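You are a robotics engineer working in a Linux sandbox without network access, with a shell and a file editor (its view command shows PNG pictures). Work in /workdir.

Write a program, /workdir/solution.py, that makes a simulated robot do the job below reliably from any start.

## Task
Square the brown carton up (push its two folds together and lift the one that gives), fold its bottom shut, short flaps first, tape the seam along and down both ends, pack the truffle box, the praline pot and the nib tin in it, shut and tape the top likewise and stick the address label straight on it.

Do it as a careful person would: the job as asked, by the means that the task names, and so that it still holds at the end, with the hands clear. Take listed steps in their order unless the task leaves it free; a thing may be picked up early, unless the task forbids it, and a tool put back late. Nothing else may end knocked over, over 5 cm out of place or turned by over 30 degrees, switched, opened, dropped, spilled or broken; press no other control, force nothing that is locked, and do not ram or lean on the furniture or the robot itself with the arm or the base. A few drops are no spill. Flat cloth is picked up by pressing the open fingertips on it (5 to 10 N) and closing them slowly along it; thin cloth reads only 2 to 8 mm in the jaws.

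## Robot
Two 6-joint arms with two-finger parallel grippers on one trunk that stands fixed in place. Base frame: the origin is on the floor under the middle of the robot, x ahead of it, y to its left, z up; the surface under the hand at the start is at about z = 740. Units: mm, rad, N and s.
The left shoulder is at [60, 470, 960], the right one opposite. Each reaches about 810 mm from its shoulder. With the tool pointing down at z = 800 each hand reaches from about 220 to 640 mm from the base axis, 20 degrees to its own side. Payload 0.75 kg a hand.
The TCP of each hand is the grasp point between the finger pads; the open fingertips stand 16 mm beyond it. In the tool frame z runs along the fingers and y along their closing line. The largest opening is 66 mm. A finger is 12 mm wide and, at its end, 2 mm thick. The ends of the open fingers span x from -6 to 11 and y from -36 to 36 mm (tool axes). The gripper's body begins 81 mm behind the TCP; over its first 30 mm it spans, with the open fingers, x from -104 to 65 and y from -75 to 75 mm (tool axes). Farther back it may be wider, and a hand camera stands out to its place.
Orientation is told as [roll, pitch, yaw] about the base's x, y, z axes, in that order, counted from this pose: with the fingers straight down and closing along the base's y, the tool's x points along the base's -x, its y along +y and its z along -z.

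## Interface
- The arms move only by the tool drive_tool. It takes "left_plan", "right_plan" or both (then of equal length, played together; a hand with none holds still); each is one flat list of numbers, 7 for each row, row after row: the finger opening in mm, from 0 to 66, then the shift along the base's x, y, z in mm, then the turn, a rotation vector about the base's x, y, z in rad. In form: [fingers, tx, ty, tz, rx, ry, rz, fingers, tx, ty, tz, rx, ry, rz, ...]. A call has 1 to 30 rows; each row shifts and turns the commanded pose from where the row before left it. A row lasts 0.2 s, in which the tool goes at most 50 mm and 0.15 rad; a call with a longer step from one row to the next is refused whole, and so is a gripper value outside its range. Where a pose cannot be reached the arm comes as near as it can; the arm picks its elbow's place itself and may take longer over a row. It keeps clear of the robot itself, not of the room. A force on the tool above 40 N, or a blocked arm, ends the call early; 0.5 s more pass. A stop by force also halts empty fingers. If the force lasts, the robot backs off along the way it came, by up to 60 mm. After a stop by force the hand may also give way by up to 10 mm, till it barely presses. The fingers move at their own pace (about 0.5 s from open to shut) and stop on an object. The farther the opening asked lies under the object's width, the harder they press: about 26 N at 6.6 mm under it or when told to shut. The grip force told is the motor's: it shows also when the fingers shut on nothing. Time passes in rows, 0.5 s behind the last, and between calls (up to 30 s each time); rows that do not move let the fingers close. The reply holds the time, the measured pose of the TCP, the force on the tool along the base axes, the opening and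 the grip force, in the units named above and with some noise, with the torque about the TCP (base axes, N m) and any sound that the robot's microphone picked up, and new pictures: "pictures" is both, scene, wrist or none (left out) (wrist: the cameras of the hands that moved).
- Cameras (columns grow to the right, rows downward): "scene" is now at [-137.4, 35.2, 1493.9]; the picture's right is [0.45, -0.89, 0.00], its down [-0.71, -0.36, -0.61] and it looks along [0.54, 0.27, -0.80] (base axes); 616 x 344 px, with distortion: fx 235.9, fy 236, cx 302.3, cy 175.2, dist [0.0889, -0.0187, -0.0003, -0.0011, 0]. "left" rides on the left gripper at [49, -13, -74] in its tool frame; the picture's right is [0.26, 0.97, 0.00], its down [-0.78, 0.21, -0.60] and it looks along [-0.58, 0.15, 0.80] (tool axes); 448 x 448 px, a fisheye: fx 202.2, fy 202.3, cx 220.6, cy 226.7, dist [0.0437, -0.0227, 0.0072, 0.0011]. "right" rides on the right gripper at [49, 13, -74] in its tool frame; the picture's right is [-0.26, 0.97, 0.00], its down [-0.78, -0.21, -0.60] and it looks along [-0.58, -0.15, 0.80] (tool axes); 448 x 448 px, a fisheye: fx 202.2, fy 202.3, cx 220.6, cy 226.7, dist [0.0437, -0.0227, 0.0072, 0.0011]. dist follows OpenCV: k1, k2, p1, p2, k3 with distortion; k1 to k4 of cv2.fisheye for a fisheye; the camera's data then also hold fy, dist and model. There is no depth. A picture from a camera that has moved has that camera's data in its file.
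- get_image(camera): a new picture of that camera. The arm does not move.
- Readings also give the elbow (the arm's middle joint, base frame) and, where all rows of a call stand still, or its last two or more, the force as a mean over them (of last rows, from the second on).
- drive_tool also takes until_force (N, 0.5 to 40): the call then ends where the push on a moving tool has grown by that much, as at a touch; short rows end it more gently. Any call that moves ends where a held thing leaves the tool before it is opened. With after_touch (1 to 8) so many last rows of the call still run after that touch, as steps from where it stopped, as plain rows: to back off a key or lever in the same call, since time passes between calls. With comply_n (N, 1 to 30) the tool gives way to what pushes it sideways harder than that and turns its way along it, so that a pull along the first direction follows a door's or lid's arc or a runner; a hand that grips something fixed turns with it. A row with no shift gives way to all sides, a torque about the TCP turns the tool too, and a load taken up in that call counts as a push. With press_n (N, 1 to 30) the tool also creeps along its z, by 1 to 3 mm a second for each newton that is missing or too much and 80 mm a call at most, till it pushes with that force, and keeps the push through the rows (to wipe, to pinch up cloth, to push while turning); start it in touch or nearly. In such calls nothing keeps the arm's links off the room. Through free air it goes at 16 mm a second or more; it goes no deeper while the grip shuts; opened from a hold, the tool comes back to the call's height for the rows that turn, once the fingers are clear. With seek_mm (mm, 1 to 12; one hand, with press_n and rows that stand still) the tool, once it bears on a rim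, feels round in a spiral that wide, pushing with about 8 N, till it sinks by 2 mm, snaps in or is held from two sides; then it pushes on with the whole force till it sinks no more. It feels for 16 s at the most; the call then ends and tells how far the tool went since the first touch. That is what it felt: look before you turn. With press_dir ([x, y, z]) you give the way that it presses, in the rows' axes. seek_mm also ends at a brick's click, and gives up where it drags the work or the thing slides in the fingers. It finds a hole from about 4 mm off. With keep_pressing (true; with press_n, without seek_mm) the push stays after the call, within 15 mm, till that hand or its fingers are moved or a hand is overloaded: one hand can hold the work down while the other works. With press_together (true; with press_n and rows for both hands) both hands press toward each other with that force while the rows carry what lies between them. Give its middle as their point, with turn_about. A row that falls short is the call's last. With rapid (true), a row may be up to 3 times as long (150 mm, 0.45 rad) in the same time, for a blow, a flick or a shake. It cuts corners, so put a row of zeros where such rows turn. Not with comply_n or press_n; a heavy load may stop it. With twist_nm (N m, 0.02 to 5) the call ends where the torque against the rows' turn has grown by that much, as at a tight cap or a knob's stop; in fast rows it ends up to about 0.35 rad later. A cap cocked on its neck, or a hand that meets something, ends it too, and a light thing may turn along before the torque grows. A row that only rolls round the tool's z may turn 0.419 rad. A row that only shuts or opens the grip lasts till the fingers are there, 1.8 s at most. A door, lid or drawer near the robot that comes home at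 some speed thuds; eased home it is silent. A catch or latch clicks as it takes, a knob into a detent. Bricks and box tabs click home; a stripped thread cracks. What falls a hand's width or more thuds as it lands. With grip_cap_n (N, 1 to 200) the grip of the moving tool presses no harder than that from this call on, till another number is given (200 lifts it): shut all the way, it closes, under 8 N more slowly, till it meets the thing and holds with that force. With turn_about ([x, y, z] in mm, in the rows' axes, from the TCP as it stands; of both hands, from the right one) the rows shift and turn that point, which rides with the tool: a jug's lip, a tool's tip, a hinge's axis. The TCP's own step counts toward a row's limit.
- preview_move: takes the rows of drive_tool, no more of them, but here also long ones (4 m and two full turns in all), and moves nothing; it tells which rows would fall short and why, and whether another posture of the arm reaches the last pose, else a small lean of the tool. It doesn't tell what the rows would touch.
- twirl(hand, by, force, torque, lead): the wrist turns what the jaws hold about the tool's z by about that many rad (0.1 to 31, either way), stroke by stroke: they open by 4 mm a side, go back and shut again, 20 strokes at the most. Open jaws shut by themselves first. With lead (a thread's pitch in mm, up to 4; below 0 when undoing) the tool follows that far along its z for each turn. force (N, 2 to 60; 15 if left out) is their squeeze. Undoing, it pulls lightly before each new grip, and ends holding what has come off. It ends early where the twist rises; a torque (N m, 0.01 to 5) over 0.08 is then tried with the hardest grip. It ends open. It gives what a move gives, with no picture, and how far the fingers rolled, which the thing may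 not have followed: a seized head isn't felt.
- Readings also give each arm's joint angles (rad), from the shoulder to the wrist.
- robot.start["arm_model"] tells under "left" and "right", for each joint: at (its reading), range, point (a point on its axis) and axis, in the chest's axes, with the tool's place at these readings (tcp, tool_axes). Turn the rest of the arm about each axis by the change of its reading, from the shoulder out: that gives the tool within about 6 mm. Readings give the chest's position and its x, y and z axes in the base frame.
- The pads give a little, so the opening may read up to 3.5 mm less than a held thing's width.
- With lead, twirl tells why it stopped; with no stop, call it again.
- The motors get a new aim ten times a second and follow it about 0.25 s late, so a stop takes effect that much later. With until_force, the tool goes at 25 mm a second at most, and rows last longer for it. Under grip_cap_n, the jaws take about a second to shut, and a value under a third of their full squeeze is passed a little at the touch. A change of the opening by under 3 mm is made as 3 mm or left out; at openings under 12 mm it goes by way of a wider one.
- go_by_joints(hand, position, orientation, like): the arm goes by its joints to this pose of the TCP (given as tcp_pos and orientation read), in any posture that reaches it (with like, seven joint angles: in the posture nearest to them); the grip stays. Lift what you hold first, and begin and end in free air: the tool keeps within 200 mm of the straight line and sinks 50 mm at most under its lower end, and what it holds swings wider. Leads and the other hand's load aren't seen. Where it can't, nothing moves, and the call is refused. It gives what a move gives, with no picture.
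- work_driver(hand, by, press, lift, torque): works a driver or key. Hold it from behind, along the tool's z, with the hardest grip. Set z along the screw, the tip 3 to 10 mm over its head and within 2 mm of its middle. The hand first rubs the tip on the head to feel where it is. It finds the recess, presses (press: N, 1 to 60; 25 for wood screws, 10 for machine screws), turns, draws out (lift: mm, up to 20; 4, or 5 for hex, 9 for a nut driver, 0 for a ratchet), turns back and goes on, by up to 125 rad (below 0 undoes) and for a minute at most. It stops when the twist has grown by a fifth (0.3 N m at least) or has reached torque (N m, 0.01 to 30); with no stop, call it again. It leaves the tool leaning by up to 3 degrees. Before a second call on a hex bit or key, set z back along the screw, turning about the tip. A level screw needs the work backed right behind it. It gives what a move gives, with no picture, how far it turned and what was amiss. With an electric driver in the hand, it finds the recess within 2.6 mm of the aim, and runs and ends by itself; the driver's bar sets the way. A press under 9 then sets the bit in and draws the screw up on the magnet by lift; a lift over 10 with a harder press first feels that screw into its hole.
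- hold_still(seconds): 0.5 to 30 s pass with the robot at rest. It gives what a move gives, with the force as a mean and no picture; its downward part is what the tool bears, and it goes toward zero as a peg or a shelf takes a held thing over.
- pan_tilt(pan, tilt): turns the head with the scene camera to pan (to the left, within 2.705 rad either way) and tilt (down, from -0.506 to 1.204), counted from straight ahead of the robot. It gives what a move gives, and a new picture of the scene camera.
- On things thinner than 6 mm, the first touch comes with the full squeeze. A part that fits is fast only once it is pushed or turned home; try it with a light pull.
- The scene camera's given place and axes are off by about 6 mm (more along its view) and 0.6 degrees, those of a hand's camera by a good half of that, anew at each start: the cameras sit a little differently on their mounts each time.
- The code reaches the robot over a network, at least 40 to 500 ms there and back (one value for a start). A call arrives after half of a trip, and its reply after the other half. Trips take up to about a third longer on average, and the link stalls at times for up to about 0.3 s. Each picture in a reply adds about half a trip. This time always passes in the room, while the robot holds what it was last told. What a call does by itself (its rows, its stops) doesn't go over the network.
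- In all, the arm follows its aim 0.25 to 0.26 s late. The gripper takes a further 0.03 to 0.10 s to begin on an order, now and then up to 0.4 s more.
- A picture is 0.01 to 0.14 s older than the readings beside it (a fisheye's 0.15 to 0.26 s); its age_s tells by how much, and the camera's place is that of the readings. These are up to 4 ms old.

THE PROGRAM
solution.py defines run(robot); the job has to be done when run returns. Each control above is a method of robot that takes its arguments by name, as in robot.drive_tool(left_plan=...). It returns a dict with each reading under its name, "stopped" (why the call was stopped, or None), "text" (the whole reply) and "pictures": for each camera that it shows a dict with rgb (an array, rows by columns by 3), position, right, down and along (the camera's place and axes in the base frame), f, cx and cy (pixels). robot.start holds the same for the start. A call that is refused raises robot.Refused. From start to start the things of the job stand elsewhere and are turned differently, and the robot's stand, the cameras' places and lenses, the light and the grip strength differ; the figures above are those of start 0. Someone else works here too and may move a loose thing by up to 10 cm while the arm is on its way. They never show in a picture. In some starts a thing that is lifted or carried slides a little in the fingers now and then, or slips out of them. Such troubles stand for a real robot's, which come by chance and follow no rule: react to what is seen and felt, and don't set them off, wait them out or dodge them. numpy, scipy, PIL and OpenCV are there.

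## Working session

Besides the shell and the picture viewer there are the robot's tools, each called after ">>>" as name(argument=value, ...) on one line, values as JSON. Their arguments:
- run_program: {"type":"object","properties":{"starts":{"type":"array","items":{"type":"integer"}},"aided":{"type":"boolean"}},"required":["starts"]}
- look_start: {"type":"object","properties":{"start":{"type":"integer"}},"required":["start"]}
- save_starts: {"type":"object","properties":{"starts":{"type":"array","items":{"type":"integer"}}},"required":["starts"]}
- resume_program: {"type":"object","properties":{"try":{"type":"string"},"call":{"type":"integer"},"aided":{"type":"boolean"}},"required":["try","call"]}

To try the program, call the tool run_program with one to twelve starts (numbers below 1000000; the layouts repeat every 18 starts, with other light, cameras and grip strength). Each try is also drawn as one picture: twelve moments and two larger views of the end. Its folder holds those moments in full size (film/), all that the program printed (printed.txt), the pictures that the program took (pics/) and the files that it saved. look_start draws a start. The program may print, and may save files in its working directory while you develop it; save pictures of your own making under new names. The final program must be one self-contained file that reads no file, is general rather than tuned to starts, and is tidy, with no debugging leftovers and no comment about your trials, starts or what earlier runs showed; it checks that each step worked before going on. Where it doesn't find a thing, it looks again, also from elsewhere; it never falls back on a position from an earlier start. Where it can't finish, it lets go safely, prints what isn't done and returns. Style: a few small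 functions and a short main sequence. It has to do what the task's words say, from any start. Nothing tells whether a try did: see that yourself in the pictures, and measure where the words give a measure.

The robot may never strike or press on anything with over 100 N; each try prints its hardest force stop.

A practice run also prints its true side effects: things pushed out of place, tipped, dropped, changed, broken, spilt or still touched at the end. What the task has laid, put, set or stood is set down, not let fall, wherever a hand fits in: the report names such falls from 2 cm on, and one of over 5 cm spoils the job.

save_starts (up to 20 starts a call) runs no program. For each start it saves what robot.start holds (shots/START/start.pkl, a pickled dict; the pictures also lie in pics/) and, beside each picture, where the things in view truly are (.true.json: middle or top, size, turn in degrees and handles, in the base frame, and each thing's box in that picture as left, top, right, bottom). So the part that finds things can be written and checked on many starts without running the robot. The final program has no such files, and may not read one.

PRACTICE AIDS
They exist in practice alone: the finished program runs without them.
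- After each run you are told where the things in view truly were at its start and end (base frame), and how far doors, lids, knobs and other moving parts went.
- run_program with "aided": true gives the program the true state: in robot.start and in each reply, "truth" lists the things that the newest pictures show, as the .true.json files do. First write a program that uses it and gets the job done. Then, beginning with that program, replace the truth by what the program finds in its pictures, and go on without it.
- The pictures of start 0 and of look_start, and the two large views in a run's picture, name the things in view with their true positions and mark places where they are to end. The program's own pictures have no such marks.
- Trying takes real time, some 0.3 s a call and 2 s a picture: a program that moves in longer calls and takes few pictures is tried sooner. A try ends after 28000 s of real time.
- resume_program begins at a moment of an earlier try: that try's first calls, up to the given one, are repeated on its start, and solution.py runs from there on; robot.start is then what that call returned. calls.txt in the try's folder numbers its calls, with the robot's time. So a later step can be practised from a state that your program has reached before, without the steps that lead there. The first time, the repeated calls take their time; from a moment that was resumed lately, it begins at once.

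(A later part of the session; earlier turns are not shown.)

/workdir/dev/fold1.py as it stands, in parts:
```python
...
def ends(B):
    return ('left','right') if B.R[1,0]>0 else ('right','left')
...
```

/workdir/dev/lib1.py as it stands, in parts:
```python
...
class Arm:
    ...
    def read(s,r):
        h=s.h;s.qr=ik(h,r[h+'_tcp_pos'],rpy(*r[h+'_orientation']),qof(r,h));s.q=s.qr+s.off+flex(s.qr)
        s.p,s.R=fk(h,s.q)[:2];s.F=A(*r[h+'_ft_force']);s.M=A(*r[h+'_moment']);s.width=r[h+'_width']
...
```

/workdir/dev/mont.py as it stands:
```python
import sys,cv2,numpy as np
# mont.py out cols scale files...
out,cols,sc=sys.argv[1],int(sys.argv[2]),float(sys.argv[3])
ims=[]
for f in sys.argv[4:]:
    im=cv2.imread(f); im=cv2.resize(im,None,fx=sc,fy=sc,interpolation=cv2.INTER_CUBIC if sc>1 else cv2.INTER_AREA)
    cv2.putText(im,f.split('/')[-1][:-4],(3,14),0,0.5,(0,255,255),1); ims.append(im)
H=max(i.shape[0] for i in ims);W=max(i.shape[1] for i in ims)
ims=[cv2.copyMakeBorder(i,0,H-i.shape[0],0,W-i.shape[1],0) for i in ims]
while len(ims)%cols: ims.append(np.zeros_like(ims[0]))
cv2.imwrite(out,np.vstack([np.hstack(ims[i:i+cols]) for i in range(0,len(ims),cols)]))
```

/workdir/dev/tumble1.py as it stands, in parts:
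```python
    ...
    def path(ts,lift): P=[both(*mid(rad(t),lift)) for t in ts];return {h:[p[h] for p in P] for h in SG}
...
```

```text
truly, at the end (base frame, mm): brown carton middle [456.0, -114.0, 790.0], turned -55.0 degrees; address label middle [423.0, -139.0, 840.0], turned -145.0 degrees; brown carton right top flap middle [434.0, -219.0, 834.0], turned to 89.9 degrees (shut 90.0, open 0.0); brown carton back top flap middle [362.0, -181.0, 838.0], turned to 90.2 degrees (shut 90.0, open 0.0); red tape gun middle [444.0, -514.0, 769.0], turned 10.0 degrees; brown carton back wall middle [331.0, -203.0, 790.0], turned to 91.1 degrees (shut 90.0, open 0.0); brown carton right wall middle [456.0, -251.0, 790.0], turned to 88.9 degrees (shut 90.0, open 0.0); brown carton front top flap middle [424.0, -135.0, 838.0], turned to 90.2 degrees (shut 90.0, open 0.0); label feeder middle [503.0, 262.0, 777.0], turned -86.0 degrees; brown carton left top flap middle [352.0, -97.0, 834.0], turned to 89.9 degrees (shut 90.0, open 0.0)
truly, parts that move: brown carton left bottom flap turns from 90 (shut) to 0 (open) degrees: 0 at the start, 0 to 149.5 on the way, 89.7 at the end; brown carton front bottom flap turns from 90 (shut) to 0 (open) degrees: 0 at the start, 0 to 90.3 on the way, 90 at the end; brown carton back bottom flap turns from 90 (shut) to 0 (open) degrees: 0 at the start, -1.2 to 90.3 on the way, 90 at the end; brown carton left wall turns from 90 (shut) to 0 (open) degrees: 2 at the start, 2 to 135 on the way, 88.9 at the end; brown carton back wall turns from 90 (shut) to 0 (open) degrees: 178 at the start, 45 to 178 on the way, 91.1 at the end; brown carton left top flap turns from 90 (shut) to 0 (open) degrees: 0 at the start, -1.3 to 99.8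 on the way, 89.9 at the end; brown carton front top flap turns from 90 (shut) to 0 (open) degrees: 0 at the start, -0.1 to 90.3 on the way, 90.2 at the end; brown carton back top flap turns from 90 (shut) to 0 (open) degrees: 0 at the start, -1.2 to 90.8 on the way, 90.2 at the end

start 136: the program ran to its end; ended at 1509 s after 655 calls; force stops 0; side effects: none; picture: runs/104_start136/film.png
truly, at the start (base frame, mm): truffle box middle [444.0, 230.0, 757.0], turned 160.0 degrees; brown carton inside top [388.0, -105.0, 818.0], turned -90.0 degrees; praline pot middle [481.0, 63.0, 773.0], turned 4.0 degrees; nib tin middle [381.0, 107.0, 776.0], turned -17.0 degrees; address label middle [565.0, 150.0, 815.0], turned -90.0 degrees; brown carton back bottom flap middle [344.0, -255.0, 751.0], turned to 0.0 degrees (shut 90.0, open 0.0); brown carton front bottom flap middle [344.0, -105.0, 742.0], turned to 0.0 degrees (shut 90.0, open 0.0); brown carton left bottom flap middle [348.0, -70.0, 748.0], turned to 0.0 degrees (shut 90.0, open 0.0); brown carton back wall middle [430.0, -255.0, 751.0], turned to 178.0 degrees (shut 90.0, open 0.0); brown carton left wall middle [430.0, -70.0, 748.0], turned to 2.0 degrees (shut 90.0, open 0.0); brown carton back top flap middle [516.0, -255.0, 751.0], turned to 0.0 degrees (shut 90.0, open 0.0); brown carton left top flap middle [512.0, -70.0, 748.0], turned to 0.0 degrees (shut 90.0, open 0.0); brown carton front top flap middle [516.0, -105.0, 742.0], turned to 0.0 degrees (shut 90.0, open 0.0); label feeder middle [591.0, 150.0, 777.0], turned -90.0 degrees
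truly, at the end (base frame, mm): brown carton middle [451.0, -118.0, 790.0], turned -55.0 degrees; address label middle [414.0, -150.0, 840.0], turned -146.0 degrees; brown carton right top flap middle [431.0, -226.0, 834.0], turned to 90.7 degrees (shut 90.0, open 0.0); brown carton back top flap middle [360.0, -190.0, 838.0], turned to 90.1 degrees (shut 90.0, open 0.0); red tape gun middle [455.0, -514.0, 769.0], turned 10.0 degrees; brown carton back wall middle [329.0, -212.0, 790.0], turned to 92.4 degrees (shut 90.0, open 0.0); brown carton right wall middle [454.0, -257.0, 790.0], turned to 87.6 degrees (shut 90.0, open 0.0); brown carton front top flap middle [420.0, -140.0, 838.0], turned to 90.2 degrees (shut 90.0, open 0.0); brown carton left top flap middle [348.0, -104.0, 834.0], turned to 89.9 degrees (shut 90.0, open 0.0)
truly, parts that move: brown carton back bottom flap turns from 90 (shut) to 0 (open) degrees: 0 at the start, 0 to 90.3 on the way, 90 at the end; brown carton front bottom flap turns from 90 (shut) to 0 (open) degrees: 0 at the start, 0 to 90.3 on the way, 90 at the end; brown carton left bottom flap turns from 90 (shut) to 0 (open) degrees: 0 at the start, 0 to 149.3 on the way, 89.7 at the end; brown carton back wall turns from 90 (shut) to 0 (open) degrees: 178 at the start, 45 to 178 on the way, 92.4 at the end; brown carton left wall turns from 90 (shut) to 0 (open) degrees: 2 at the start, 2 to 135 on the way, 87.6 at the end; brown carton back top flap turns from 90 (shut) to 0 (open) degrees: 0 at the start, -0.4 to 90.4 on the way, 90.1 at the end; brown carton left top flap turns from 90 (shut) to 0 (open) degrees: 0 at the start, -0.7 to 99.9 on the way, 89.9 at the end; brown carton front top flap turns from 90 (shut) to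 0 (open) degrees: 0 at the start, 0 to 90.3 on the way, 90.2 at the end

start 137: the program ran to its end; ended at 1349 s after 660 calls; force stops 0; side effects: none; picture: runs/104_start137/film.png
truly, at the start (base frame, mm): brown carton middle [463.0, -71.0, 742.0], turned -100.0 degrees; truffle box middle [507.0, 217.0, 757.0], turned -117.0 degrees; brown carton inside top [422.0, -63.0, 818.0], turned -100.0 degrees; praline pot middle [444.0, 95.0, 773.0], turned 75.0 degrees; nib tin middle [348.0, 224.0, 776.0], turned -139.0 degrees; address label middle [615.0, 150.0, 815.0], turned -90.0 degrees; brown carton back bottom flap middle [351.0, -203.0, 751.0], turned to 0.0 degrees (shut 90.0, open 0.0); brown carton front bottom flap middle [378.0, -55.0, 742.0], turned to 0.0 degrees (shut 90.0, open 0.0); brown carton left bottom flap middle [388.0, -22.0, 748.0], turned to 0.0 degrees (shut 90.0, open 0.0); brown carton back wall middle [436.0, -218.0, 751.0], turned to 178.0 degrees (shut 90.0, open 0.0); brown carton left wall middle [469.0, -36.0, 748.0], turned to 2.0 degrees (shut 90.0, open 0.0); brown carton back top flap middle [521.0, -234.0, 751.0], turned to 0.0 degrees (shut 90.0, open 0.0); brown carton front top flap middle [548.0, -86.0, 742.0], turned to 0.0 degrees (shut 90.0, open 0.0); brown carton left top flap middle [551.0, -51.0, 748.0], turned to 0.0 degrees (shut 90.0, open 0.0); label feeder middle [641.0, 150.0, 777.0], turned -90.0 degrees
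truly, at the end (base frame, mm): brown carton middle [457.0, -118.0, 790.0], turned -56.0 degrees; address label middle [420.0, -142.0, 840.0], turned -146.0 degrees; brown carton right top flap middle [434.0, -225.0, 834.0], turned to 89.9 degrees (shut 90.0, open 0.0); brown carton back top flap middle [364.0, -186.0, 838.0], turned to 90.2 degrees (shut 90.0, open 0.0); brown carton back wall middle [332.0, -207.0, 790.0], turned to 92.2 degrees (shut 90.0, open 0.0); brown carton right wall middle [456.0, -256.0, 790.0], turned to 87.8 degrees (shut 90.0, open 0.0); red tape gun middle [507.0, -512.0, 769.0], turned 12.0 degrees; brown carton front top flap middle [425.0, -139.0, 838.0], turned to 90.2 degrees (shut 90.0, open 0.0); brown carton left top flap middle [355.0, -101.0, 834.0], turned to 89.9 degrees (shut 90.0, open 0.0)
truly, parts that move: brown carton back bottom flap turns from 90 (shut) to 0 (open) degrees: 0 at the start, 0 to 90.3 on the way, 90 at the end; brown carton front bottom flap turns from 90 (shut) to 0 (open) degrees: 0 at the start, 0 to 90.3 on the way, 90 at the end; brown carton left bottom flap turns from 90 (shut) to 0 (open) degrees: 0 at the start, 0 to 150.1 on the way, 89.7 at the end; brown carton back wall turns from 90 (shut) to 0 (open) degrees: 178 at the start, 45 to 178 on the way, 92.2 at the end; brown carton left wall turns from 90 (shut) to 0 (open) degrees: 2 at the start, 2 to 135 on the way, 87.8 at the end; brown carton back top flap turns from 90 (shut) to 0 (open) degrees: 0 at the start, -0.9 to 90.4 on the way, 90.2 at the end; brown carton front top flap turns from 90 (shut) to 0 (open) degrees: 0 at the start, 0 to 90.3 on the way, 90.2 at the end; brown carton left top flap turns from 90 (shut) to 0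 (open) degrees: 0 at the start, -0.9 to 99.7 on the way, 89.9 at the end

start 138: the program ran to its end; ended at 1521 s after 711 calls; force stops 1, the hardest at 40 N; side effects: none; picture: runs/104_start138/film.png
truly, at the start (base frame, mm): brown carton middle [436.0, -35.0, 742.0], turned -93.0 degrees; truffle box middle [446.0, 242.0, 757.0], turned 88.0 degrees; brown carton inside top [394.0, -33.0, 818.0], turned -93.0 degrees; praline pot middle [361.0, 165.0, 773.0], turned -37.0 degrees; nib tin middle [335.0, 306.0, 776.0], turned -50.0 degrees; address label middle [615.0, 200.0, 815.0], turned -90.0 degrees; brown carton front bottom flap middle [350.0, -31.0, 742.0], turned to 0.0 degrees (shut 90.0, open 0.0); brown carton left bottom flap middle [355.0, 4.0, 748.0], turned to 0.0 degrees (shut 90.0, open 0.0); brown carton back bottom flap middle [342.0, -180.0, 751.0], turned to 0.0 degrees (shut 90.0, open 0.0); brown carton left wall middle [438.0, 0.0, 748.0], turned to 2.0 degrees (shut 90.0, open 0.0); brown carton back wall middle [428.0, -185.0, 751.0], turned to 178.0 degrees (shut 90.0, open 0.0); brown carton left top flap middle [520.0, -4.0, 748.0], turned to 0.0 degrees (shut 90.0, open 0.0); brown carton front top flap middle [522.0, -40.0, 742.0], turned to 0.0 degrees (shut 90.0, open 0.0); brown carton back top flap middle [514.0, -189.0, 751.0], turned to 0.0 degrees (shut 90.0, open 0.0); label feeder middle [641.0, 200.0, 777.0], turned -90.0 degrees
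truly, at the end (base frame, mm): brown carton middle [407.0, -62.0, 790.0], turned -49.0 degrees; address label middle [373.0, -92.0, 840.0], turned -138.0 degrees; brown carton right top flap middle [398.0, -170.0, 834.0], turned to 89.9 degrees (shut 90.0, open 0.0); brown carton back top flap middle [322.0, -141.0, 838.0], turned to 90.2 degrees (shut 90.0, open 0.0); red tape gun middle [507.0, -465.0, 769.0], turned 10.0 degrees; brown carton right wall middle [423.0, -198.0, 790.0], turned to 88.8 degrees (shut 90.0, open 0.0); brown carton back wall middle [293.0, -166.0, 790.0], turned to 91.2 degrees (shut 90.0, open 0.0); brown carton front top flap middle [378.0, -88.0, 838.0], turned to 90.2 degrees (shut 90.0, open 0.0); brown carton left top flap middle [302.0, -58.0, 834.0], turned to 89.9 degrees (shut 90.0, open 0.0)
truly, parts that move: brown carton front bottom flap turns from 90 (shut) to 0 (open) degrees: 0 at the start, 0 to 90.3 on the way, 90 at the end; brown carton left bottom flap turns from 90 (shut) to 0 (open) degrees: 0 at the start, 0 to 149.7 on the way, 89.7 at the end; brown carton back bottom flap turns from 90 (shut) to 0 (open) degrees: 0 at the start, 0 to 90.3 on the way, 90 at the end; brown carton left wall turns from 90 (shut) to 0 (open) degrees: 2 at the start, 2 to 135 on the way, 88.8 at the end; brown carton back wall turns from 90 (shut) to 0 (open) degrees: 178 at the start, 45 to 178 on the way, 91.2 at the end; brown carton left top flap turns from 90 (shut) to 0 (open) degrees: 0 at the start, -1.1 to 99.9 on the way, 89.9 at the end; brown carton front top flap turns from 90 (shut) to 0 (open) degrees: 0 at the start, 0 to 90.3 on the way, 90.2 at the end; brown carton back top flap turns from 90 (shut) to 0 (open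) degrees: 0 at the start, -1.3 to 90.7 on the way, 90.2 at the end
Trouble with taping the top: the tape gun has left its path.

start 139: the program ran to its end; ended at 1513 s after 661 calls; force stops 0; side effects: none; picture: runs/104_start139/film.png
truly, at the start (base frame, mm): brown carton middle [421.0, -39.0, 742.0], turned -115.0 degrees; truffle box middle [370.0, 202.0, 757.0], turned 4.0 degrees; brown carton inside top [383.0, -21.0, 818.0], turned -115.0 degrees; praline pot middle [352.0, 289.0, 773.0], turned 96.0 degrees; nib tin middle [491.0, 276.0, 776.0], turned 103.0 degrees; address label middle [620.0, 119.0, 815.0], turned -105.0 degrees; brown carton back bottom flap middle [279.0, -138.0, 751.0], turned to 0.0 degrees (shut 90.0, open 0.0); brown carton back wall middle [357.0, -174.0, 751.0], turned to 178.0 degrees (shut 90.0, open 0.0); brown carton front bottom flap middle [343.0, -2.0, 742.0], turned to 0.0 degrees (shut 90.0, open 0.0); brown carton left bottom flap middle [361.0, 28.0, 748.0], turned to 0.0 degrees (shut 90.0, open 0.0); brown carton left wall middle [436.0, -7.0, 748.0], turned to 2.0 degrees (shut 90.0, open 0.0); brown carton back top flap middle [435.0, -211.0, 751.0], turned to 0.0 degrees (shut 90.0, open 0.0); brown carton front top flap middle [499.0, -75.0, 742.0], turned to 0.0 degrees (shut 90.0, open 0.0); brown carton left top flap middle [511.0, -42.0, 748.0], turned to 0.0 degrees (shut 90.0, open 0.0); label feeder middle [645.0, 112.0, 777.0], turned -105.0 degrees
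truly, at the end (base frame, mm): brown carton middle [450.0, -112.0, 790.0], turned -57.0 degrees; address label middle [412.0, -136.0, 840.0], turned -147.0 degrees; brown carton right top flap middle [427.0, -219.0, 834.0], turned to 90.4 degrees (shut 90.0, open 0.0); brown carton back top flap middle [357.0, -180.0, 838.0], turned to 90.1 degrees (shut 90.0, open 0.0); brown carton right wall middle [449.0, -250.0, 790.0], turned to 87.5 degrees (shut 90.0, open 0.0); brown carton back wall middle [325.0, -201.0, 790.0], turned to 92.5 degrees (shut 90.0, open 0.0); red tape gun middle [504.0, -452.0, 769.0], turned 18.0 degrees; brown carton front top flap middle [418.0, -133.0, 838.0], turned to 90.2 degrees (shut 90.0, open 0.0); brown carton left top flap middle [348.0, -94.0, 834.0], turned to 89.9 degrees (shut 90.0, open 0.0)
truly, parts that move: brown carton back bottom flap turns from 90 (shut) to 0 (open) degrees: 0 at the start, 0 to 90.4 on the way, 90 at the end; brown carton back wall turns from 90 (shut) to 0 (open) degrees: 178 at the start, 45 to 178 on the way, 92.5 at the end; brown carton front bottom flap turns from 90 (shut) to 0 (open) degrees: 0 at the start, 0 to 90.4 on the way, 90 at the end; brown carton left bottom flap turns from 90 (shut) to 0 (open) degrees: 0 at the start, 0 to 151.9 on the way, 89.7 at the end; brown carton left wall turns from 90 (shut) to 0 (open) degrees: 2 at the start, 2 to 135 on the way, 87.5 at the end; brown carton back top flap turns from 90 (shut) to 0 (open) degrees: 0 at the start, -1.8 to 90.4 on the way, 90.1 at the end; brown carton front top flap turns from 90 (shut) to 0 (open) degrees: 0 at the start, -0.2 to 90.3 on the way, 90.2 at the end; brown carton left top flap turns from 90 (shut) to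 0 (open) degrees: 0 at the start, -0.9 to 103.7 on the way, 89.9 at the end

start 140: the program ran to its end; ended at 1501 s after 683 calls; force stops 0; side effects: none; picture: runs/104_start140/film.png
truly, at the start (base frame, mm): brown carton middle [521.0, -139.0, 742.0], turned -106.0 degrees; truffle box middle [400.0, 187.0, 757.0], turned 78.0 degrees; brown carton inside top [481.0, -128.0, 818.0], turned -106.0 degrees; praline pot middle [458.0, 61.0, 773.0], turned -46.0 degrees; nib tin middle [616.0, 263.0, 776.0], turned 177.0 degrees; address label middle [637.0, 104.0, 815.0], turned -70.0 degrees; tasting cup middle [310.0, 860.0, 759.0], turned -90.0 degrees; tasting cup middle [410.0, 860.0, 759.0], turned -90.0 degrees; name sign middle [520.0, 805.0, 778.0], turned -90.0 degrees; name sign middle [520.0, 865.0, 778.0], turned -90.0 degrees; tasting cup middle [310.0, 960.0, 759.0], turned -90.0 degrees; tasting cup middle [410.0, 960.0, 759.0], turned -90.0 degrees; brown carton front bottom flap middle [438.0, -115.0, 742.0], turned to 0.0 degrees (shut 90.0, open 0.0); brown carton left bottom flap middle [452.0, -82.0, 748.0], turned to 0.0 degrees (shut 90.0, open 0.0); name sign middle [520.0, 925.0, 778.0], turned -90.0 degrees; brown carton back bottom flap middle [396.0, -259.0, 751.0], turned to 0.0 degrees (shut 90.0, open 0.0)
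truly, at the end (base frame, mm): brown carton middle [465.0, -113.0, 790.0], turned -54.0 degrees; address label middle [432.0, -137.0, 840.0], turned -141.0 degrees; brown carton right top flap middle [446.0, -220.0, 834.0], turned to 89.9 degrees (shut 90.0, open 0.0); brown carton back top flap middle [374.0, -184.0, 838.0], turned to 90.1 degrees (shut 90.0, open 0.0); brown carton back wall middle [343.0, -206.0, 790.0], turned to 91.9 degrees (shut 90.0, open 0.0); brown carton right wall middle [469.0, -250.0, 790.0], turned to 88.1 degrees (shut 90.0, open 0.0); red tape gun middle [485.0, -524.0, 769.0], turned 10.0 degrees; brown carton front top flap middle [434.0, -135.0, 838.0], turned to 90.2 degrees (shut 90.0, open 0.0); brown carton left top flap middle [362.0, -99.0, 834.0], turned to 89.9 degrees (shut 90.0, open 0.0)
truly, parts that move: brown carton front bottom flap turns from 90 (shut) to 0 (open) degrees: 0 at the start, 0 to 90.3 on the way, 90 at the end; brown carton left bottom flap turns from 90 (shut) to 0 (open) degrees: 0 at the start, 0 to 149.8 on the way, 89.7 at the end; brown carton back bottom flap turns from 90 (shut) to 0 (open) degrees: 0 at the start, 0 to 90.3 on the way, 90 at the end; brown carton left wall turns from 90 (shut) to 0 (open) degrees: 2 at the start, 2 to 135 on the way, 88.1 at the end; brown carton back wall turns from 90 (shut) to 0 (open) degrees: 178 at the start, 45 to 178 on the way, 91.9 at the end; brown carton back top flap turns from 90 (shut) to 0 (open) degrees: 0 at the start, -0.5 to 90.4 on the way, 90.1 at the end; brown carton left top flap turns from 90 (shut) to 0 (open) degrees: 0 at the start, -0.2 to 99.9 on the way, 89.9 at the end; brown carton front top flap turns from 90 (shut) to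 0 (open) degrees: 0 at the start, -0.7 to 90.3 on the way, 90.2 at the end
Trouble with squaring the carton up: the flat carton does not slide into place.

start 141: the program ran to its end; ended at 1303 s after 650 calls; force stops 0; side effects: none; picture: runs/104_start141/film.png
truly, at the start (base frame, mm): brown carton middle [430.0, -105.0, 742.0], turned -90.0 degrees; truffle box middle [485.0, 156.0, 757.0], turned 98.0 degrees; brown carton inside top [388.0, -105.0, 818.0], turned -90.0 degrees; praline pot middle [336.0, 164.0, 773.0], turned -71.0 degrees; nib tin middle [350.0, 289.0, 776.0], turned 134.0 degrees; address label middle [565.0, 150.0, 815.0], turned -90.0 degrees; brown carton left bottom flap middle [348.0, -70.0, 748.0], turned to 0.0 degrees (shut 90.0, open 0.0); brown carton front bottom flap middle [344.0, -105.0, 742.0], turned to 0.0 degrees (shut 90.0, open 0.0); brown carton left wall middle [430.0, -70.0, 748.0], turned to 2.0 degrees (shut 90.0, open 0.0); brown carton back bottom flap middle [344.0, -255.0, 751.0], turned to 0.0 degrees (shut 90.0, open 0.0); brown carton back wall middle [430.0, -255.0, 751.0], turned to 178.0 degrees (shut 90.0, open 0.0); brown carton left top flap middle [512.0, -70.0, 748.0], turned to 0.0 degrees (shut 90.0, open 0.0); brown carton front top flap middle [516.0, -105.0, 742.0], turned to 0.0 degrees (shut 90.0, open 0.0); label feeder middle [591.0, 150.0, 777.0], turned -90.0 degrees; brown carton back top flap middle [516.0, -255.0, 751.0], turned to 0.0 degrees (shut 90.0, open 0.0)
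truly, at the end (base frame, mm): brown carton middle [456.0, -125.0, 790.0], turned -56.0 degrees; address label middle [422.0, -156.0, 840.0], turned -147.0 degrees; brown carton right top flap middle [434.0, -231.0, 834.0], turned to 89.9 degrees (shut 90.0, open 0.0); brown carton back top flap middle [363.0, -193.0, 838.0], turned to 90.2 degrees (shut 90.0, open 0.0); red tape gun middle [456.0, -514.0, 769.0], turned 10.0 degrees; brown carton back wall middle [332.0, -215.0, 790.0], turned to 91.8 degrees (shut 90.0, open 0.0); brown carton right wall middle [457.0, -262.0, 790.0], turned to 88.2 degrees (shut 90.0, open 0.0); brown carton front top flap middle [424.0, -146.0, 838.0], turned to 90.2 degrees (shut 90.0, open 0.0); brown carton left top flap middle [353.0, -108.0, 834.0], turned to 89.9 degrees (shut 90.0, open 0.0); brown carton left wall middle [331.0, -77.0, 790.0], turned to 88.2 degrees (shut 90.0, open 0.0)
truly, parts that move: brown carton left bottom flap turns from 90 (shut) to 0 (open) degrees: 0 at the start, 0 to 151.8 on the way, 89.7 at the end; brown carton front bottom flap turns from 90 (shut) to 0 (open) degrees: 0 at the start, 0 to 90.3 on the way, 90 at the end; brown carton left wall turns from 90 (shut) to 0 (open) degrees: 2 at the start, 2 to 135 on the way, 88.2 at the end; brown carton back bottom flap turns from 90 (shut) to 0 (open) degrees: 0 at the start, 0 to 90.3 on the way, 90 at the end; brown carton back wall turns from 90 (shut) to 0 (open) degrees: 178 at the start, 45 to 178 on the way, 91.8 at the end; brown carton left top flap turns from 90 (shut) to 0 (open) degrees: 0 at the start, 0 to 99.9 on the way, 89.9 at the end; brown carton front top flap turns from 90 (shut) to 0 (open) degrees: 0 at the start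, -0.3 to 90.3 on the way, 90.2 at the end; brown carton back top flap turns from 90 (shut) to 0 (open) degrees: 0 at the start, -0.8 to 90.5 on the way, 90.2 at the end

start 142: the program ran to its end; ended at 1321 s after 645 calls; force stops 0; side effects: none; picture: runs/104_start142/film.png
truly, at the start (base frame, mm): truffle box middle [491.0, 250.0, 757.0], turned -16.0 degrees; brown carton inside top [438.0, -55.0, 818.0], turned -90.0 degrees; praline pot middle [433.0, 100.0, 773.0], turned 143.0 degrees; nib tin middle [419.0, 339.0, 776.0], turned 61.0 degrees; address label middle [615.0, 200.0, 815.0], turned -90.0 degrees; brown carton back bottom flap middle [394.0, -205.0, 751.0], turned to 0.0 degrees (shut 90.0, open 0.0); brown carton front bottom flap middle [394.0, -55.0, 742.0], turned to 0.0 degrees (shut 90.0, open 0.0); brown carton left bottom flap middle [398.0, -20.0, 748.0], turned to 0.0 degrees (shut 90.0, open 0.0); brown carton back wall middle [480.0, -205.0, 751.0], turned to 178.0 degrees (shut 90.0, open 0.0); brown carton left wall middle [480.0, -20.0, 748.0], turned to 2.0 degrees (shut 90.0, open 0.0); brown carton back top flap middle [566.0, -205.0, 751.0], turned to 0.0 degrees (shut 90.0, open 0.0); brown carton front top flap middle [566.0, -55.0, 742.0], turned to 0.0 degrees (shut 90.0, open 0.0); label feeder middle [641.0, 200.0, 777.0], turned -90.0 degrees; brown carton left top flap middle [562.0, -20.0, 748.0], turned to 0.0 degrees (shut 90.0, open 0.0)
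truly, at the end (base frame, mm): brown carton middle [468.0, -121.0, 790.0], turned -56.0 degrees; address label middle [430.0, -149.0, 840.0], turned -147.0 degrees; brown carton right top flap middle [446.0, -229.0, 834.0], turned to 89.9 degrees (shut 90.0, open 0.0); brown carton back top flap middle [375.0, -191.0, 838.0], turned to 90.2 degrees (shut 90.0, open 0.0); brown carton back wall middle [344.0, -212.0, 790.0], turned to 92.5 degrees (shut 90.0, open 0.0); brown carton right wall middle [468.0, -260.0, 790.0], turned to 87.5 degrees (shut 90.0, open 0.0); red tape gun middle [505.0, -465.0, 769.0], turned 9.0 degrees; brown carton front top flap middle [436.0, -143.0, 838.0], turned to 90.2 degrees (shut 90.0, open 0.0); brown carton left top flap middle [366.0, -105.0, 834.0], turned to 89.9 degrees (shut 90.0, open 0.0)
truly, parts that move: brown carton back bottom flap turns from 90 (shut) to 0 (open) degrees: 0 at the start, 0 to 90.3 on the way, 90 at the end; brown carton front bottom flap turns from 90 (shut) to 0 (open) degrees: 0 at the start, 0 to 90.4 on the way, 90 at the end; brown carton left bottom flap turns from 90 (shut) to 0 (open) degrees: 0 at the start, 0 to 152.2 on the way, 89.7 at the end; brown carton back wall turns from 90 (shut) to 0 (open) degrees: 178 at the start, 45 to 178 on the way, 92.5 at the end; brown carton left wall turns from 90 (shut) to 0 (open) degrees: 2 at the start, 2 to 135 on the way, 87.5 at the end; brown carton back top flap turns from 90 (shut) to 0 (open) degrees: 0 at the start, -0.4 to 90.4 on the way, 90.2 at the end; brown carton front top flap turns from 90 (shut) to 0 (open) degrees: 0 at the start, -0.2 to 90.3 on the way, 90.2 at the end; brown carton left top flap turns from 90 (shut) to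 0 (open) degrees: 0 at the start, -1.2 to 99.8 on the way, 89.9 at the end

start 143: the program ran to its end; ended at 1435 s after 649 calls; force stops 0; side effects: none; picture: runs/104_start143/film.png
truly, at the start (base frame, mm): truffle box middle [383.0, 289.0, 757.0], turned -99.0 degrees; brown carton inside top [438.0, -55.0, 818.0], turned -90.0 degrees; praline pot middle [325.0, 136.0, 773.0], turned 30.0 degrees; nib tin middle [563.0, 90.0, 776.0], turned 97.0 degrees; address label middle [615.0, 200.0, 815.0], turned -90.0 degrees; brown carton front bottom flap middle [394.0, -55.0, 742.0], turned to 0.0 degrees (shut 90.0, open 0.0); brown carton left bottom flap middle [398.0, -20.0, 748.0], turned to 0.0 degrees (shut 90.0, open 0.0); brown carton back bottom flap middle [394.0, -205.0, 751.0], turned to 0.0 degrees (shut 90.0, open 0.0); label feeder middle [641.0, 200.0, 777.0], turned -90.0 degrees; brown carton left wall middle [480.0, -20.0, 748.0], turned to 2.0 degrees (shut 90.0, open 0.0); brown carton back wall middle [480.0, -205.0, 751.0], turned to 178.0 degrees (shut 90.0, open 0.0); brown carton left top flap middle [562.0, -20.0, 748.0], turned to 0.0 degrees (shut 90.0, open 0.0)
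truly, at the end (base frame, mm): brown carton middle [455.0, -118.0, 790.0], turned -56.0 degrees; address label middle [417.0, -148.0, 840.0], turned -148.0 degrees; brown carton right top flap middle [432.0, -225.0, 834.0], turned to 90.1 degrees (shut 90.0, open 0.0); brown carton back top flap middle [362.0, -187.0, 838.0], turned to 90.1 degrees (shut 90.0, open 0.0); brown carton back wall middle [330.0, -208.0, 790.0], turned to 92.5 degrees (shut 90.0, open 0.0); brown carton right wall middle [454.0, -256.0, 790.0], turned to 87.5 degrees (shut 90.0, open 0.0); red tape gun middle [505.0, -465.0, 769.0], turned 14.0 degrees; brown carton front top flap middle [423.0, -139.0, 838.0], turned to 90.2 degrees (shut 90.0, open 0.0); brown carton left top flap middle [353.0, -101.0, 834.0], turned to 89.9 degrees (shut 90.0, open 0.0)
truly, parts that move: brown carton front bottom flap turns from 90 (shut) to 0 (open) degrees: 0 at the start, 0 to 90.3 on the way, 90 at the end; brown carton left bottom flap turns from 90 (shut) to 0 (open) degrees: 0 at the start, 0 to 150.2 on the way, 89.7 at the end; brown carton back bottom flap turns from 90 (shut) to 0 (open) degrees: 0 at the start, 0 to 90.3 on the way, 90 at the end; brown carton left wall turns from 90 (shut) to 0 (open) degrees: 2 at the start, 2 to 135 on the way, 87.5 at the end; brown carton back wall turns from 90 (shut) to 0 (open) degrees: 178 at the start, 45 to 178 on the way, 92.5 at the end; brown carton left top flap turns from 90 (shut) to 0 (open) degrees: 0 at the start, -1.1 to 99.7 on the way, 89.9 at the end; brown carton front top flap turns from 90 (shut) to 0 (open) degrees: 0 at the start, 0 to 90.3 on the way, 90.2 at the end; brown carton back top flap turns from 90 (shut) to 0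 (open) degrees: 0 at the start, 0 to 90.4 on the way, 90.1 at the end
```

```bash
cd /workdir; ls runs/104_start138 runs/104_start138/film | tr '\n' ' '; ls runs/104_start138/pics | grep png | tail -60 | tr '\n' ' '; cat fin/8_label.py | head -80
```

```text
runs/104_start138: calls.txt film film.png pics printed.txt solution.py  runs/104_start138/film: 00_0s.png 01_159s.png 02_374s.png 03_658s.png 04_792s.png 05_960s.png 06_1120s.png 07_1247s.png 08_1408s.png 09_1441s.png 10_1466s.png 11_1521s.png 583_right.png 585_right.png 587_right.png 593_right.png 602_scene.png 603_scene.png 604_scene.png 605_scene.png 607_right.png 610_right.png 612_right.png 617_right.png 619_scene.png 622_scene.png 625_right.png 627_right.png 629_right.png 631_right.png 633_right.png 635_right.png 637_right.png 640_right.png 642_right.png 644_right.png 646_right.png 651_right.png 654_right.png 656_right.png 658_right.png 661_right.png 663_right.png 665_right.png 667_right.png 669_right.png 671_right.png 673_right.png 675_right.png 677_right.png 679_right.png 681_right.png 683_right.png 685_right.png 687_right.png 689_right.png 691_right.png 699_right.png 706_scene.png 707_scene.png 709_left.png 713_right.png 715_scene.png 716_scene.png 718_scene.png 719_left.png 725_scene.png 726_scene.png 729_scene.png 753_scene.png 754_scene.png 755_scene.png # ---------------------------------------------------------------- the label

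Pinch = namedtuple("Pinch", "skew roll")


def on_label(pinch, point, yaw, tilt, opening=None):
    """The fingers lie above and below a label that points towards `yaw`, and come from `pinch.skew` degrees aside."""
    return Aim(point, yawed(yaw) @ turn(Y * rad(90 - tilt)) @ lean(pinch.skew, 90, pinch.roll), opening)


def laying(carton, pinch, along, up, tilt):
    return on_label(pinch, carton.top(along, 30, up), carton.place[2] + 180, tilt)


def take_label(cell):
    """Pinches the label where it overhangs its feeder and draws it off. Returns the pinch."""
    left, label, carton = cell.left, cell.label, cell.carton

    def taking(pinch, back, up=0, away=0):
        point = label.at(vec(-55 - away, 0, 77 + up) - level(pinch.skew) * back)
        return on_label(pinch, point, label.place[2], 72, 24 * (away == 0))

    def room(pinch):
        return min(10, *[left.ease(taking(pinch, *stop), [carton]) for stop in ((0,), (50,), (0, 12, 45), (0, 50, 90))],
                   *[left.ease(laying(carton, pinch, *stop)) for stop in ((60, 125, 72), (55, 13, 64), (100, 90, 64))])

    cell.track(carton)
    cell.track(label)
    pinch = max([Pinch(skew, roll) for skew in sorted(range(-45, 31, 5), key=abs) for roll in (90, -90)], key=room)
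    left.travel(taking(pinch, 50, 25), floor=880)
    require(cell.track(label) < 15, "the label has moved")
    fit(cell.look("left"), label)
    left.move(taking(pinch, 26), step=10)
    left.move(taking(pinch, 0), step=5)
    left.grip(0, grip_cap_n=200)
    left.move([taking(pinch, 0, up, away) for up, away in ((4, 15), (12, 45), (50, 90))], step=5, trim=0)
    left.shift(Z * 60, step=10)
    require(cell.look("scene").shows("white", label.at(label.patches["white"])) < 0.5, "the label is still on its feeder")
    cell.label_taken = True
    return pinch


def lay_label(cell):
    """The left hand lowers the label till its drooping end lies on the far long flap; the right one presses it on."""
    left, right, carton = cell.left, cell.right, cell.carton

    def press(along, up, force=0):
        return tips(carton.top(along, 30, up), lean(carton.place[2], 28), 44, -Z * force)

    pinch = take_label(cell)
    cell.track(carton)
    left.travel(laying(carton, pinch, 60, 125, 72), floor=975)
    come_to(cell, lambda: {right: press(-80, 70)})
    left.move(laying(carton, pinch, 44, 80, 72))
    for stop in ((44, 62, 72), (46, 48, 72), (52, 32, 70), (55, 20, 66), (55, 13, 64)):
        left.move(laying(carton, pinch, *stop), step=5)
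    for along in (-44, -15, 15, 45):
        right.move(press(along, 14), step=8)
        right.move(press(along, 4, 7), step=3, hold=3, trim=0)
        right.move(press(along, 16), step=4, hold=0, trim=0)
        if along == -15:
            left.grip(10)
            left.move([laying(carton, pinch, *stop) for stop in ((70, 18, 64), (100, 30, 64))], step=4, trim=0)
            left.shift(Z * 60)
            left.park(floor=900)
    right.park(floor=900)


def stick_label(cell):
    carton, stuck = cell.carton, address_label(100)
    if not cell.label_taken:
        lay_label(cell)
    cell.track(carton)
    stuck.place[:] = *carton.top(0, 30)[:2], carton.place[2]
    del stuck.patches["dark"]
    require(fit(cell.look("scene"), stuck) > 0.4, "the label does not lie flat on the carton")
    require(abs(stuck.place[2] - carton.place[2]) < 6, "the label is not straight")
```

```bash
cd /workdir && cat > dev/ends.py <<'E'
import sys,glob,cv2,numpy as np,json,os
# ends.py RUN starts... : last scene crop, and the wrist views of both tape ends (top taping)
rows=[]
for s in sys.argv[2:]:
    P=sorted(glob.glob('/workdir/runs/%s_start%s/pics/*.png'%(sys.argv[1],s)),key=lambda f:int(os.path.basename(f).split('_')[0]))
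    sc=[f for f in P if 'scene' in f][-1];im=cv2.imread(sc)[85:225,270:440];t=[cv2.resize(im,(364,300),interpolation=cv2.INTER_CUBIC)]
    L=[i for i,f in enumerate(P[:-1]) if 'left' in f and 'right' in P[i+1] and 'scene' in P[i-1] and 'scene' in P[i-2]]
    for i in (L[0],L[-1]):
        for f in P[i:i+2]: t.append(cv2.resize(cv2.imread(f)[0:330,60:390],(300,300),interpolation=cv2.INTER_AREA))
    r=np.hstack(t);cv2.putText(r,s,(3,18),0,.7,(0,255,255),2);rows.append(r)
cv2.imwrite('/tmp/e.png',np.vstack(rows))
E
python3 dev/ends.py 104 138 132 133 134
```

```text
(no output)
```

View /tmp/e.png

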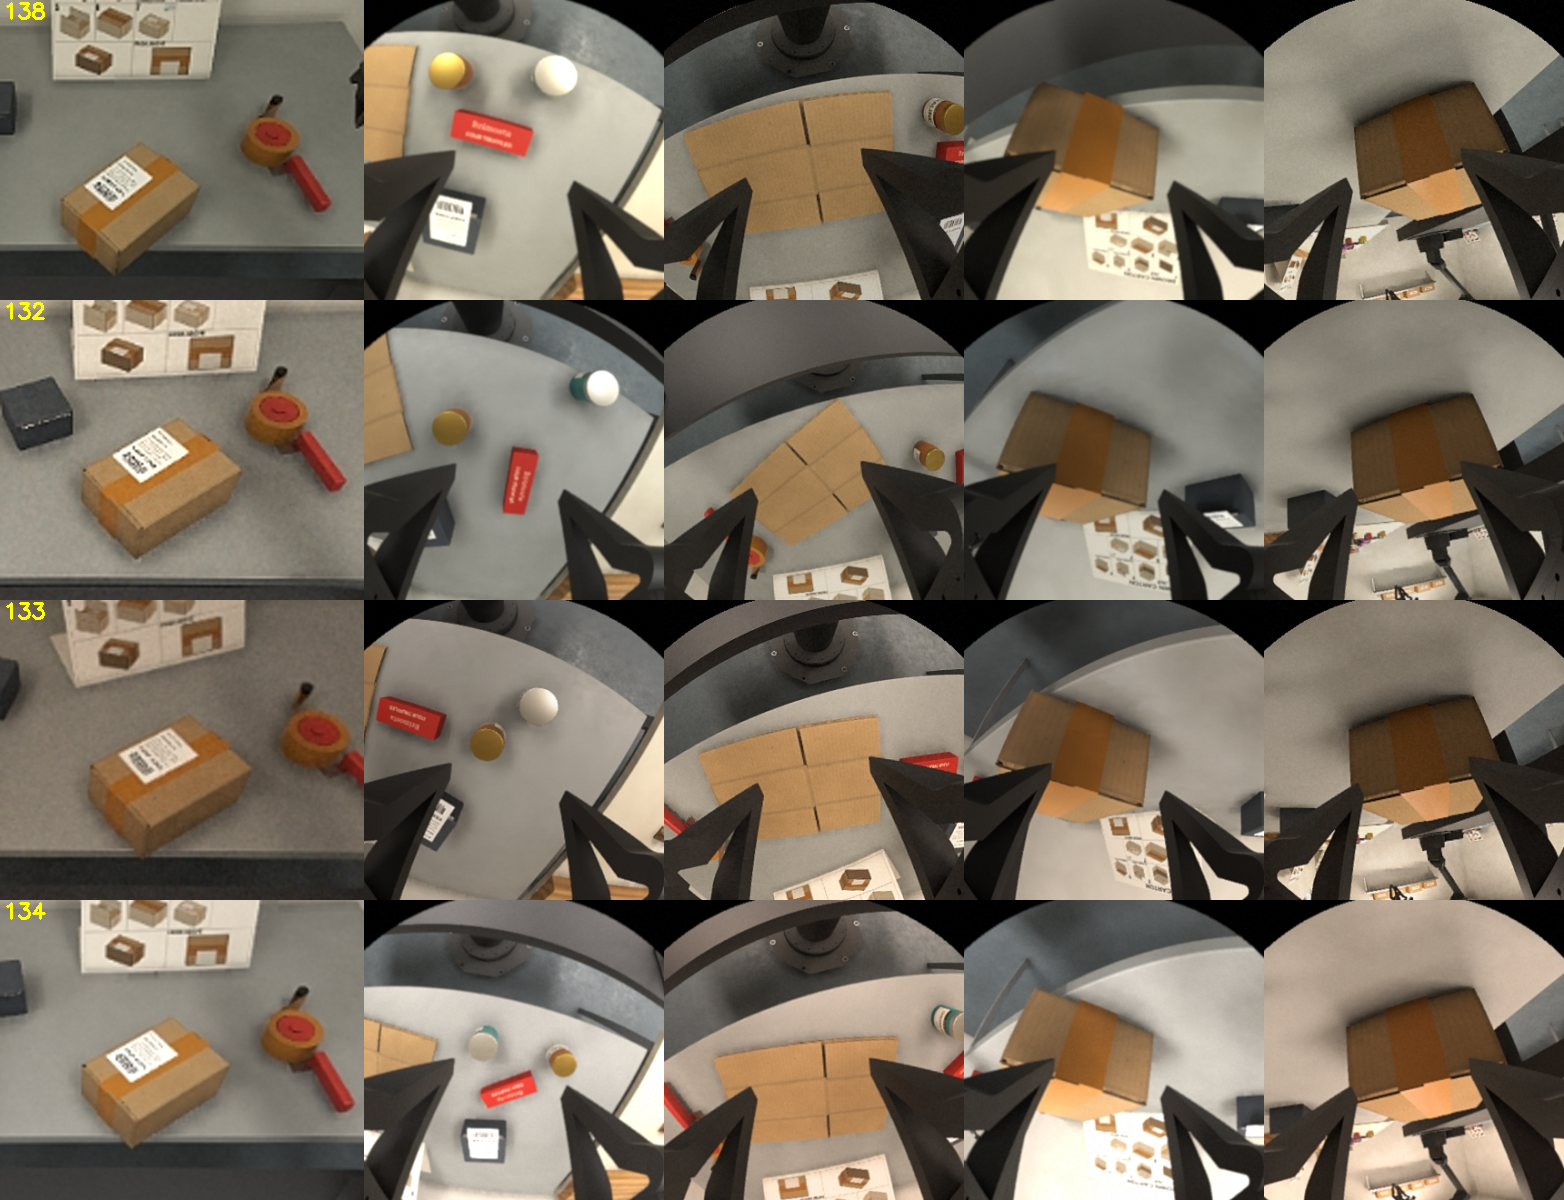

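```bash
cd /workdir && sed -i 's/for i in (L\[0\],L\[-1\]):/for i in (L[1] if len(L)>2 else L[-2],L[-1]):/' dev/ends.py; cd runs/104_start138; grep -n -i "stop\|force" calls.txt | head; sed -n '632,660p' calls.txt | cut -c1-90 | tr '\n' ';'; cd ../..; P=runs/104_start138/pics; python3 dev/mont.py /tmp/a.png 4 0.85 $P/{665,673,679,683,687,689,691,699}_right.png
```

```text
632 1351.9 s get_image;633 1353.5 s drive_tool;634 1353.8 s get_image;635 1355.2 s drive_tool;636 1355.4 s get_image;637 1358.0 s drive_tool;638 1358.2 s get_image;639 1360.6 s drive_tool;640 1360.8 s get_image;641 1363.1 s drive_tool;642 1363.3 s get_image;643 1365.1 s drive_tool;644 1365.4 s get_image;645 1367.0 s drive_tool;646 1367.2 s get_image;647 1370.2 s drive_tool;648 1370.4 s get_image;649 1377.2 s drive_tool;650 1378.7 s drive_tool;651 1381.0 s drive_tool;652 1386.3 s drive_tool;653 1393.1 s drive_tool;654 1394.9 s drive_tool;655 1395.1 s get_image;656 1396.9 s drive_tool;657 1399.2 s drive_tool;658 1401.1 s drive_tool;659 1402.8 s drive_tool;660 1405.4 s drive_tool;
```

View /tmp/a.png

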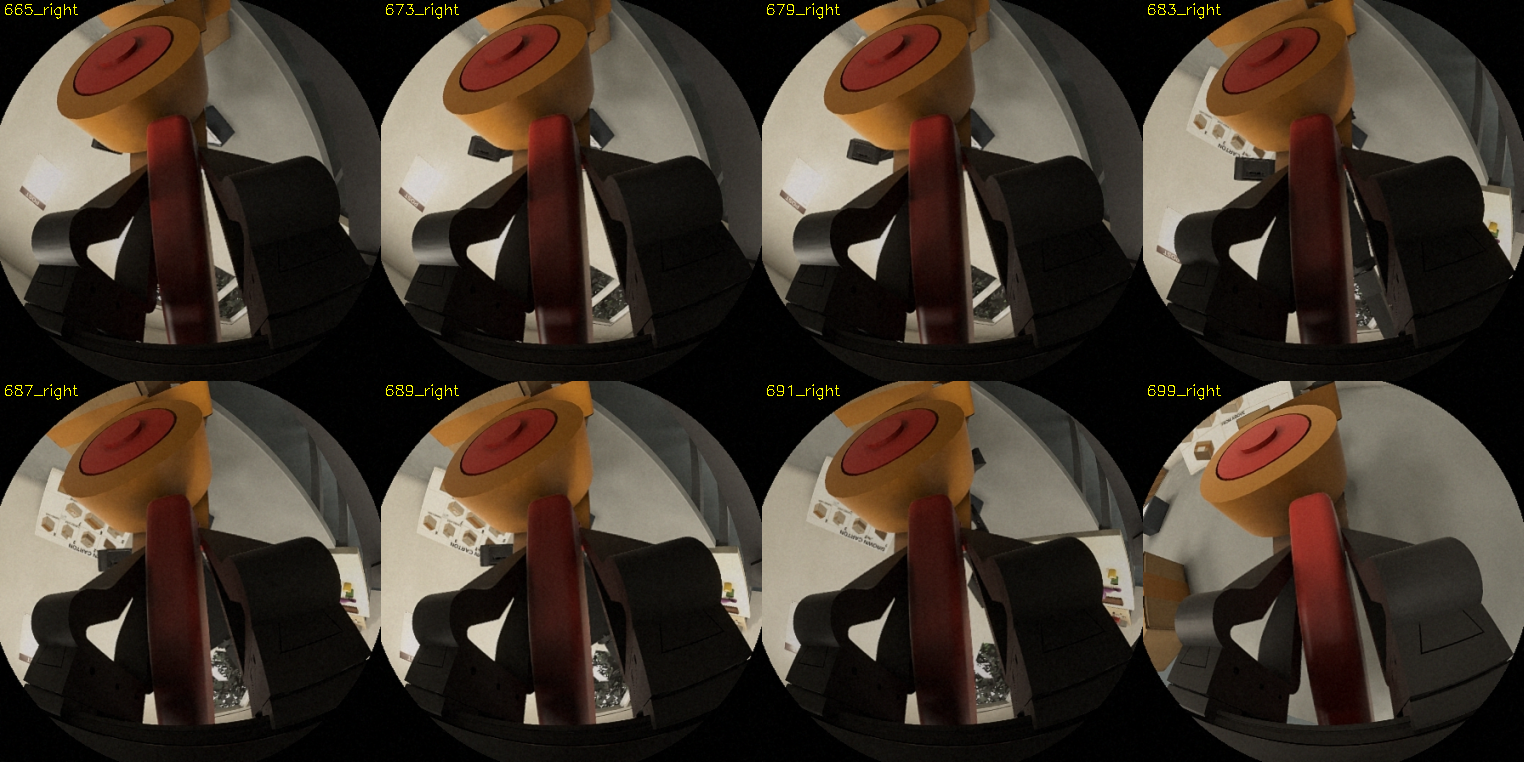

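```bash
cd /workdir && python3 - <<'E'
import cv2,numpy as np
P='runs/104_start138/'
a=cv2.resize(cv2.imread(P+'pics/709_left.png')[60:270,80:290],(560,560),interpolation=cv2.INTER_CUBIC)
b=cv2.resize(cv2.imread(P+'pics/755_scene.png')[135:225,280:370],(560,560),interpolation=cv2.INTER_CUBIC)
f=cv2.imread(P+'film.png');print(f.shape)
h=f.shape[0];c=f[int(h*.58):];c=cv2.resize(c,(1120,int(c.shape[0]*1120/c.shape[1])),interpolation=cv2.INTER_AREA)
cv2.imwrite('/tmp/a.png',np.vstack([np.hstack([a,b]),c]))
E
```

```text
(1000, 1280, 3)
```

View /tmp/a.png

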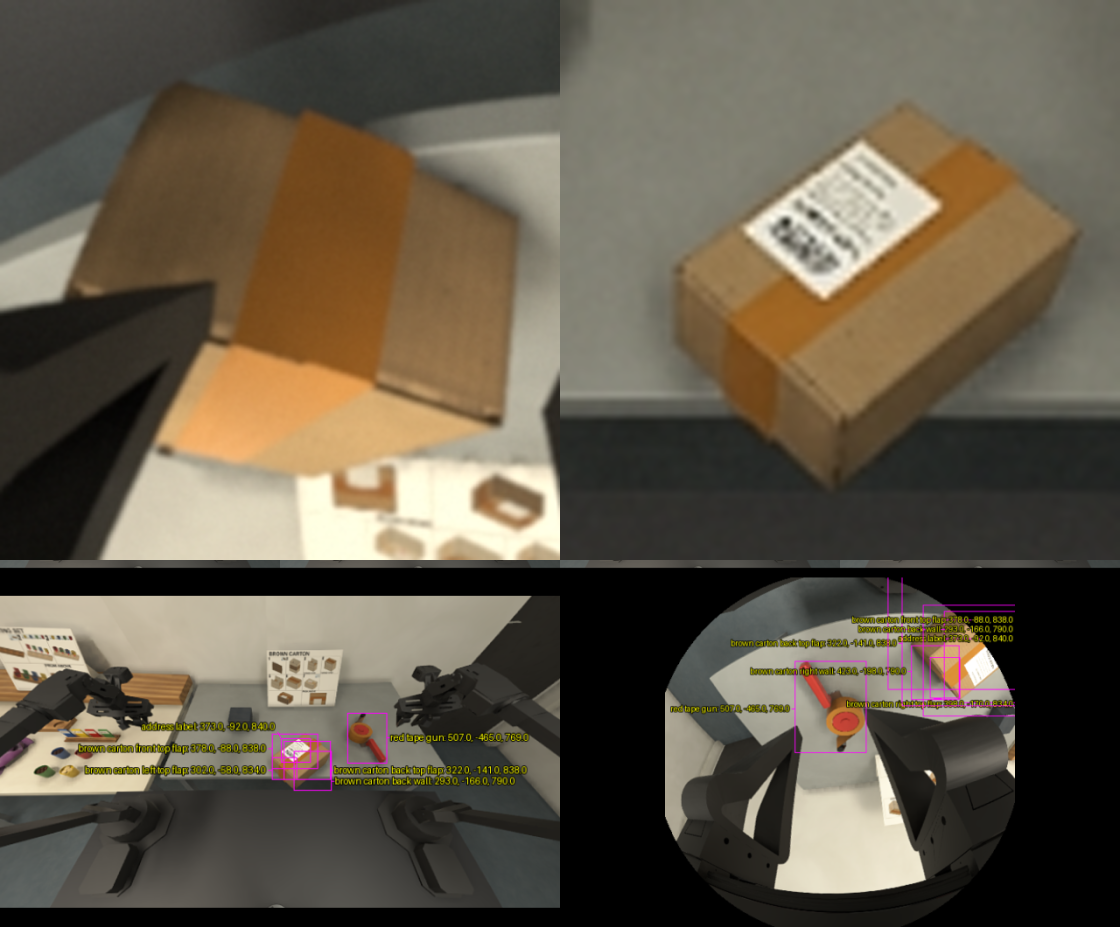

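```bash
cd /workdir && python3 - <<'E'
s=open('dev/ends.py').read()
s=s.replace("""    L=[i for i,f in enumerate(P[:-1]) if 'left' in f and 'right' in P[i+1] and 'scene' in P[i-1] and 'scene' in P[i-2]]
    for i in (L[1] if len(L)>2 else L[-2],L[-1]):""","""    L=[i for i,f in enumerate(P[:-1]) if i>30 and 'left' in f and 'right' in P[i+1] and 'scene' in P[i-1] and 'scene' in P[i-2] and 'right' in P[i-3]]
    for i in (L[0],L[-1]):""").replace('(364,300)','(291,240)').replace('(300,300)','(240,240)')
open('dev/ends.py','w').write(s)
E
python3 dev/ends.py 104 132 133 134 135 136 137; cp /tmp/e.png /tmp/e1.png; python3 dev/ends.py 104 138 139 140 141 142 143
```

```text
(no output)
```

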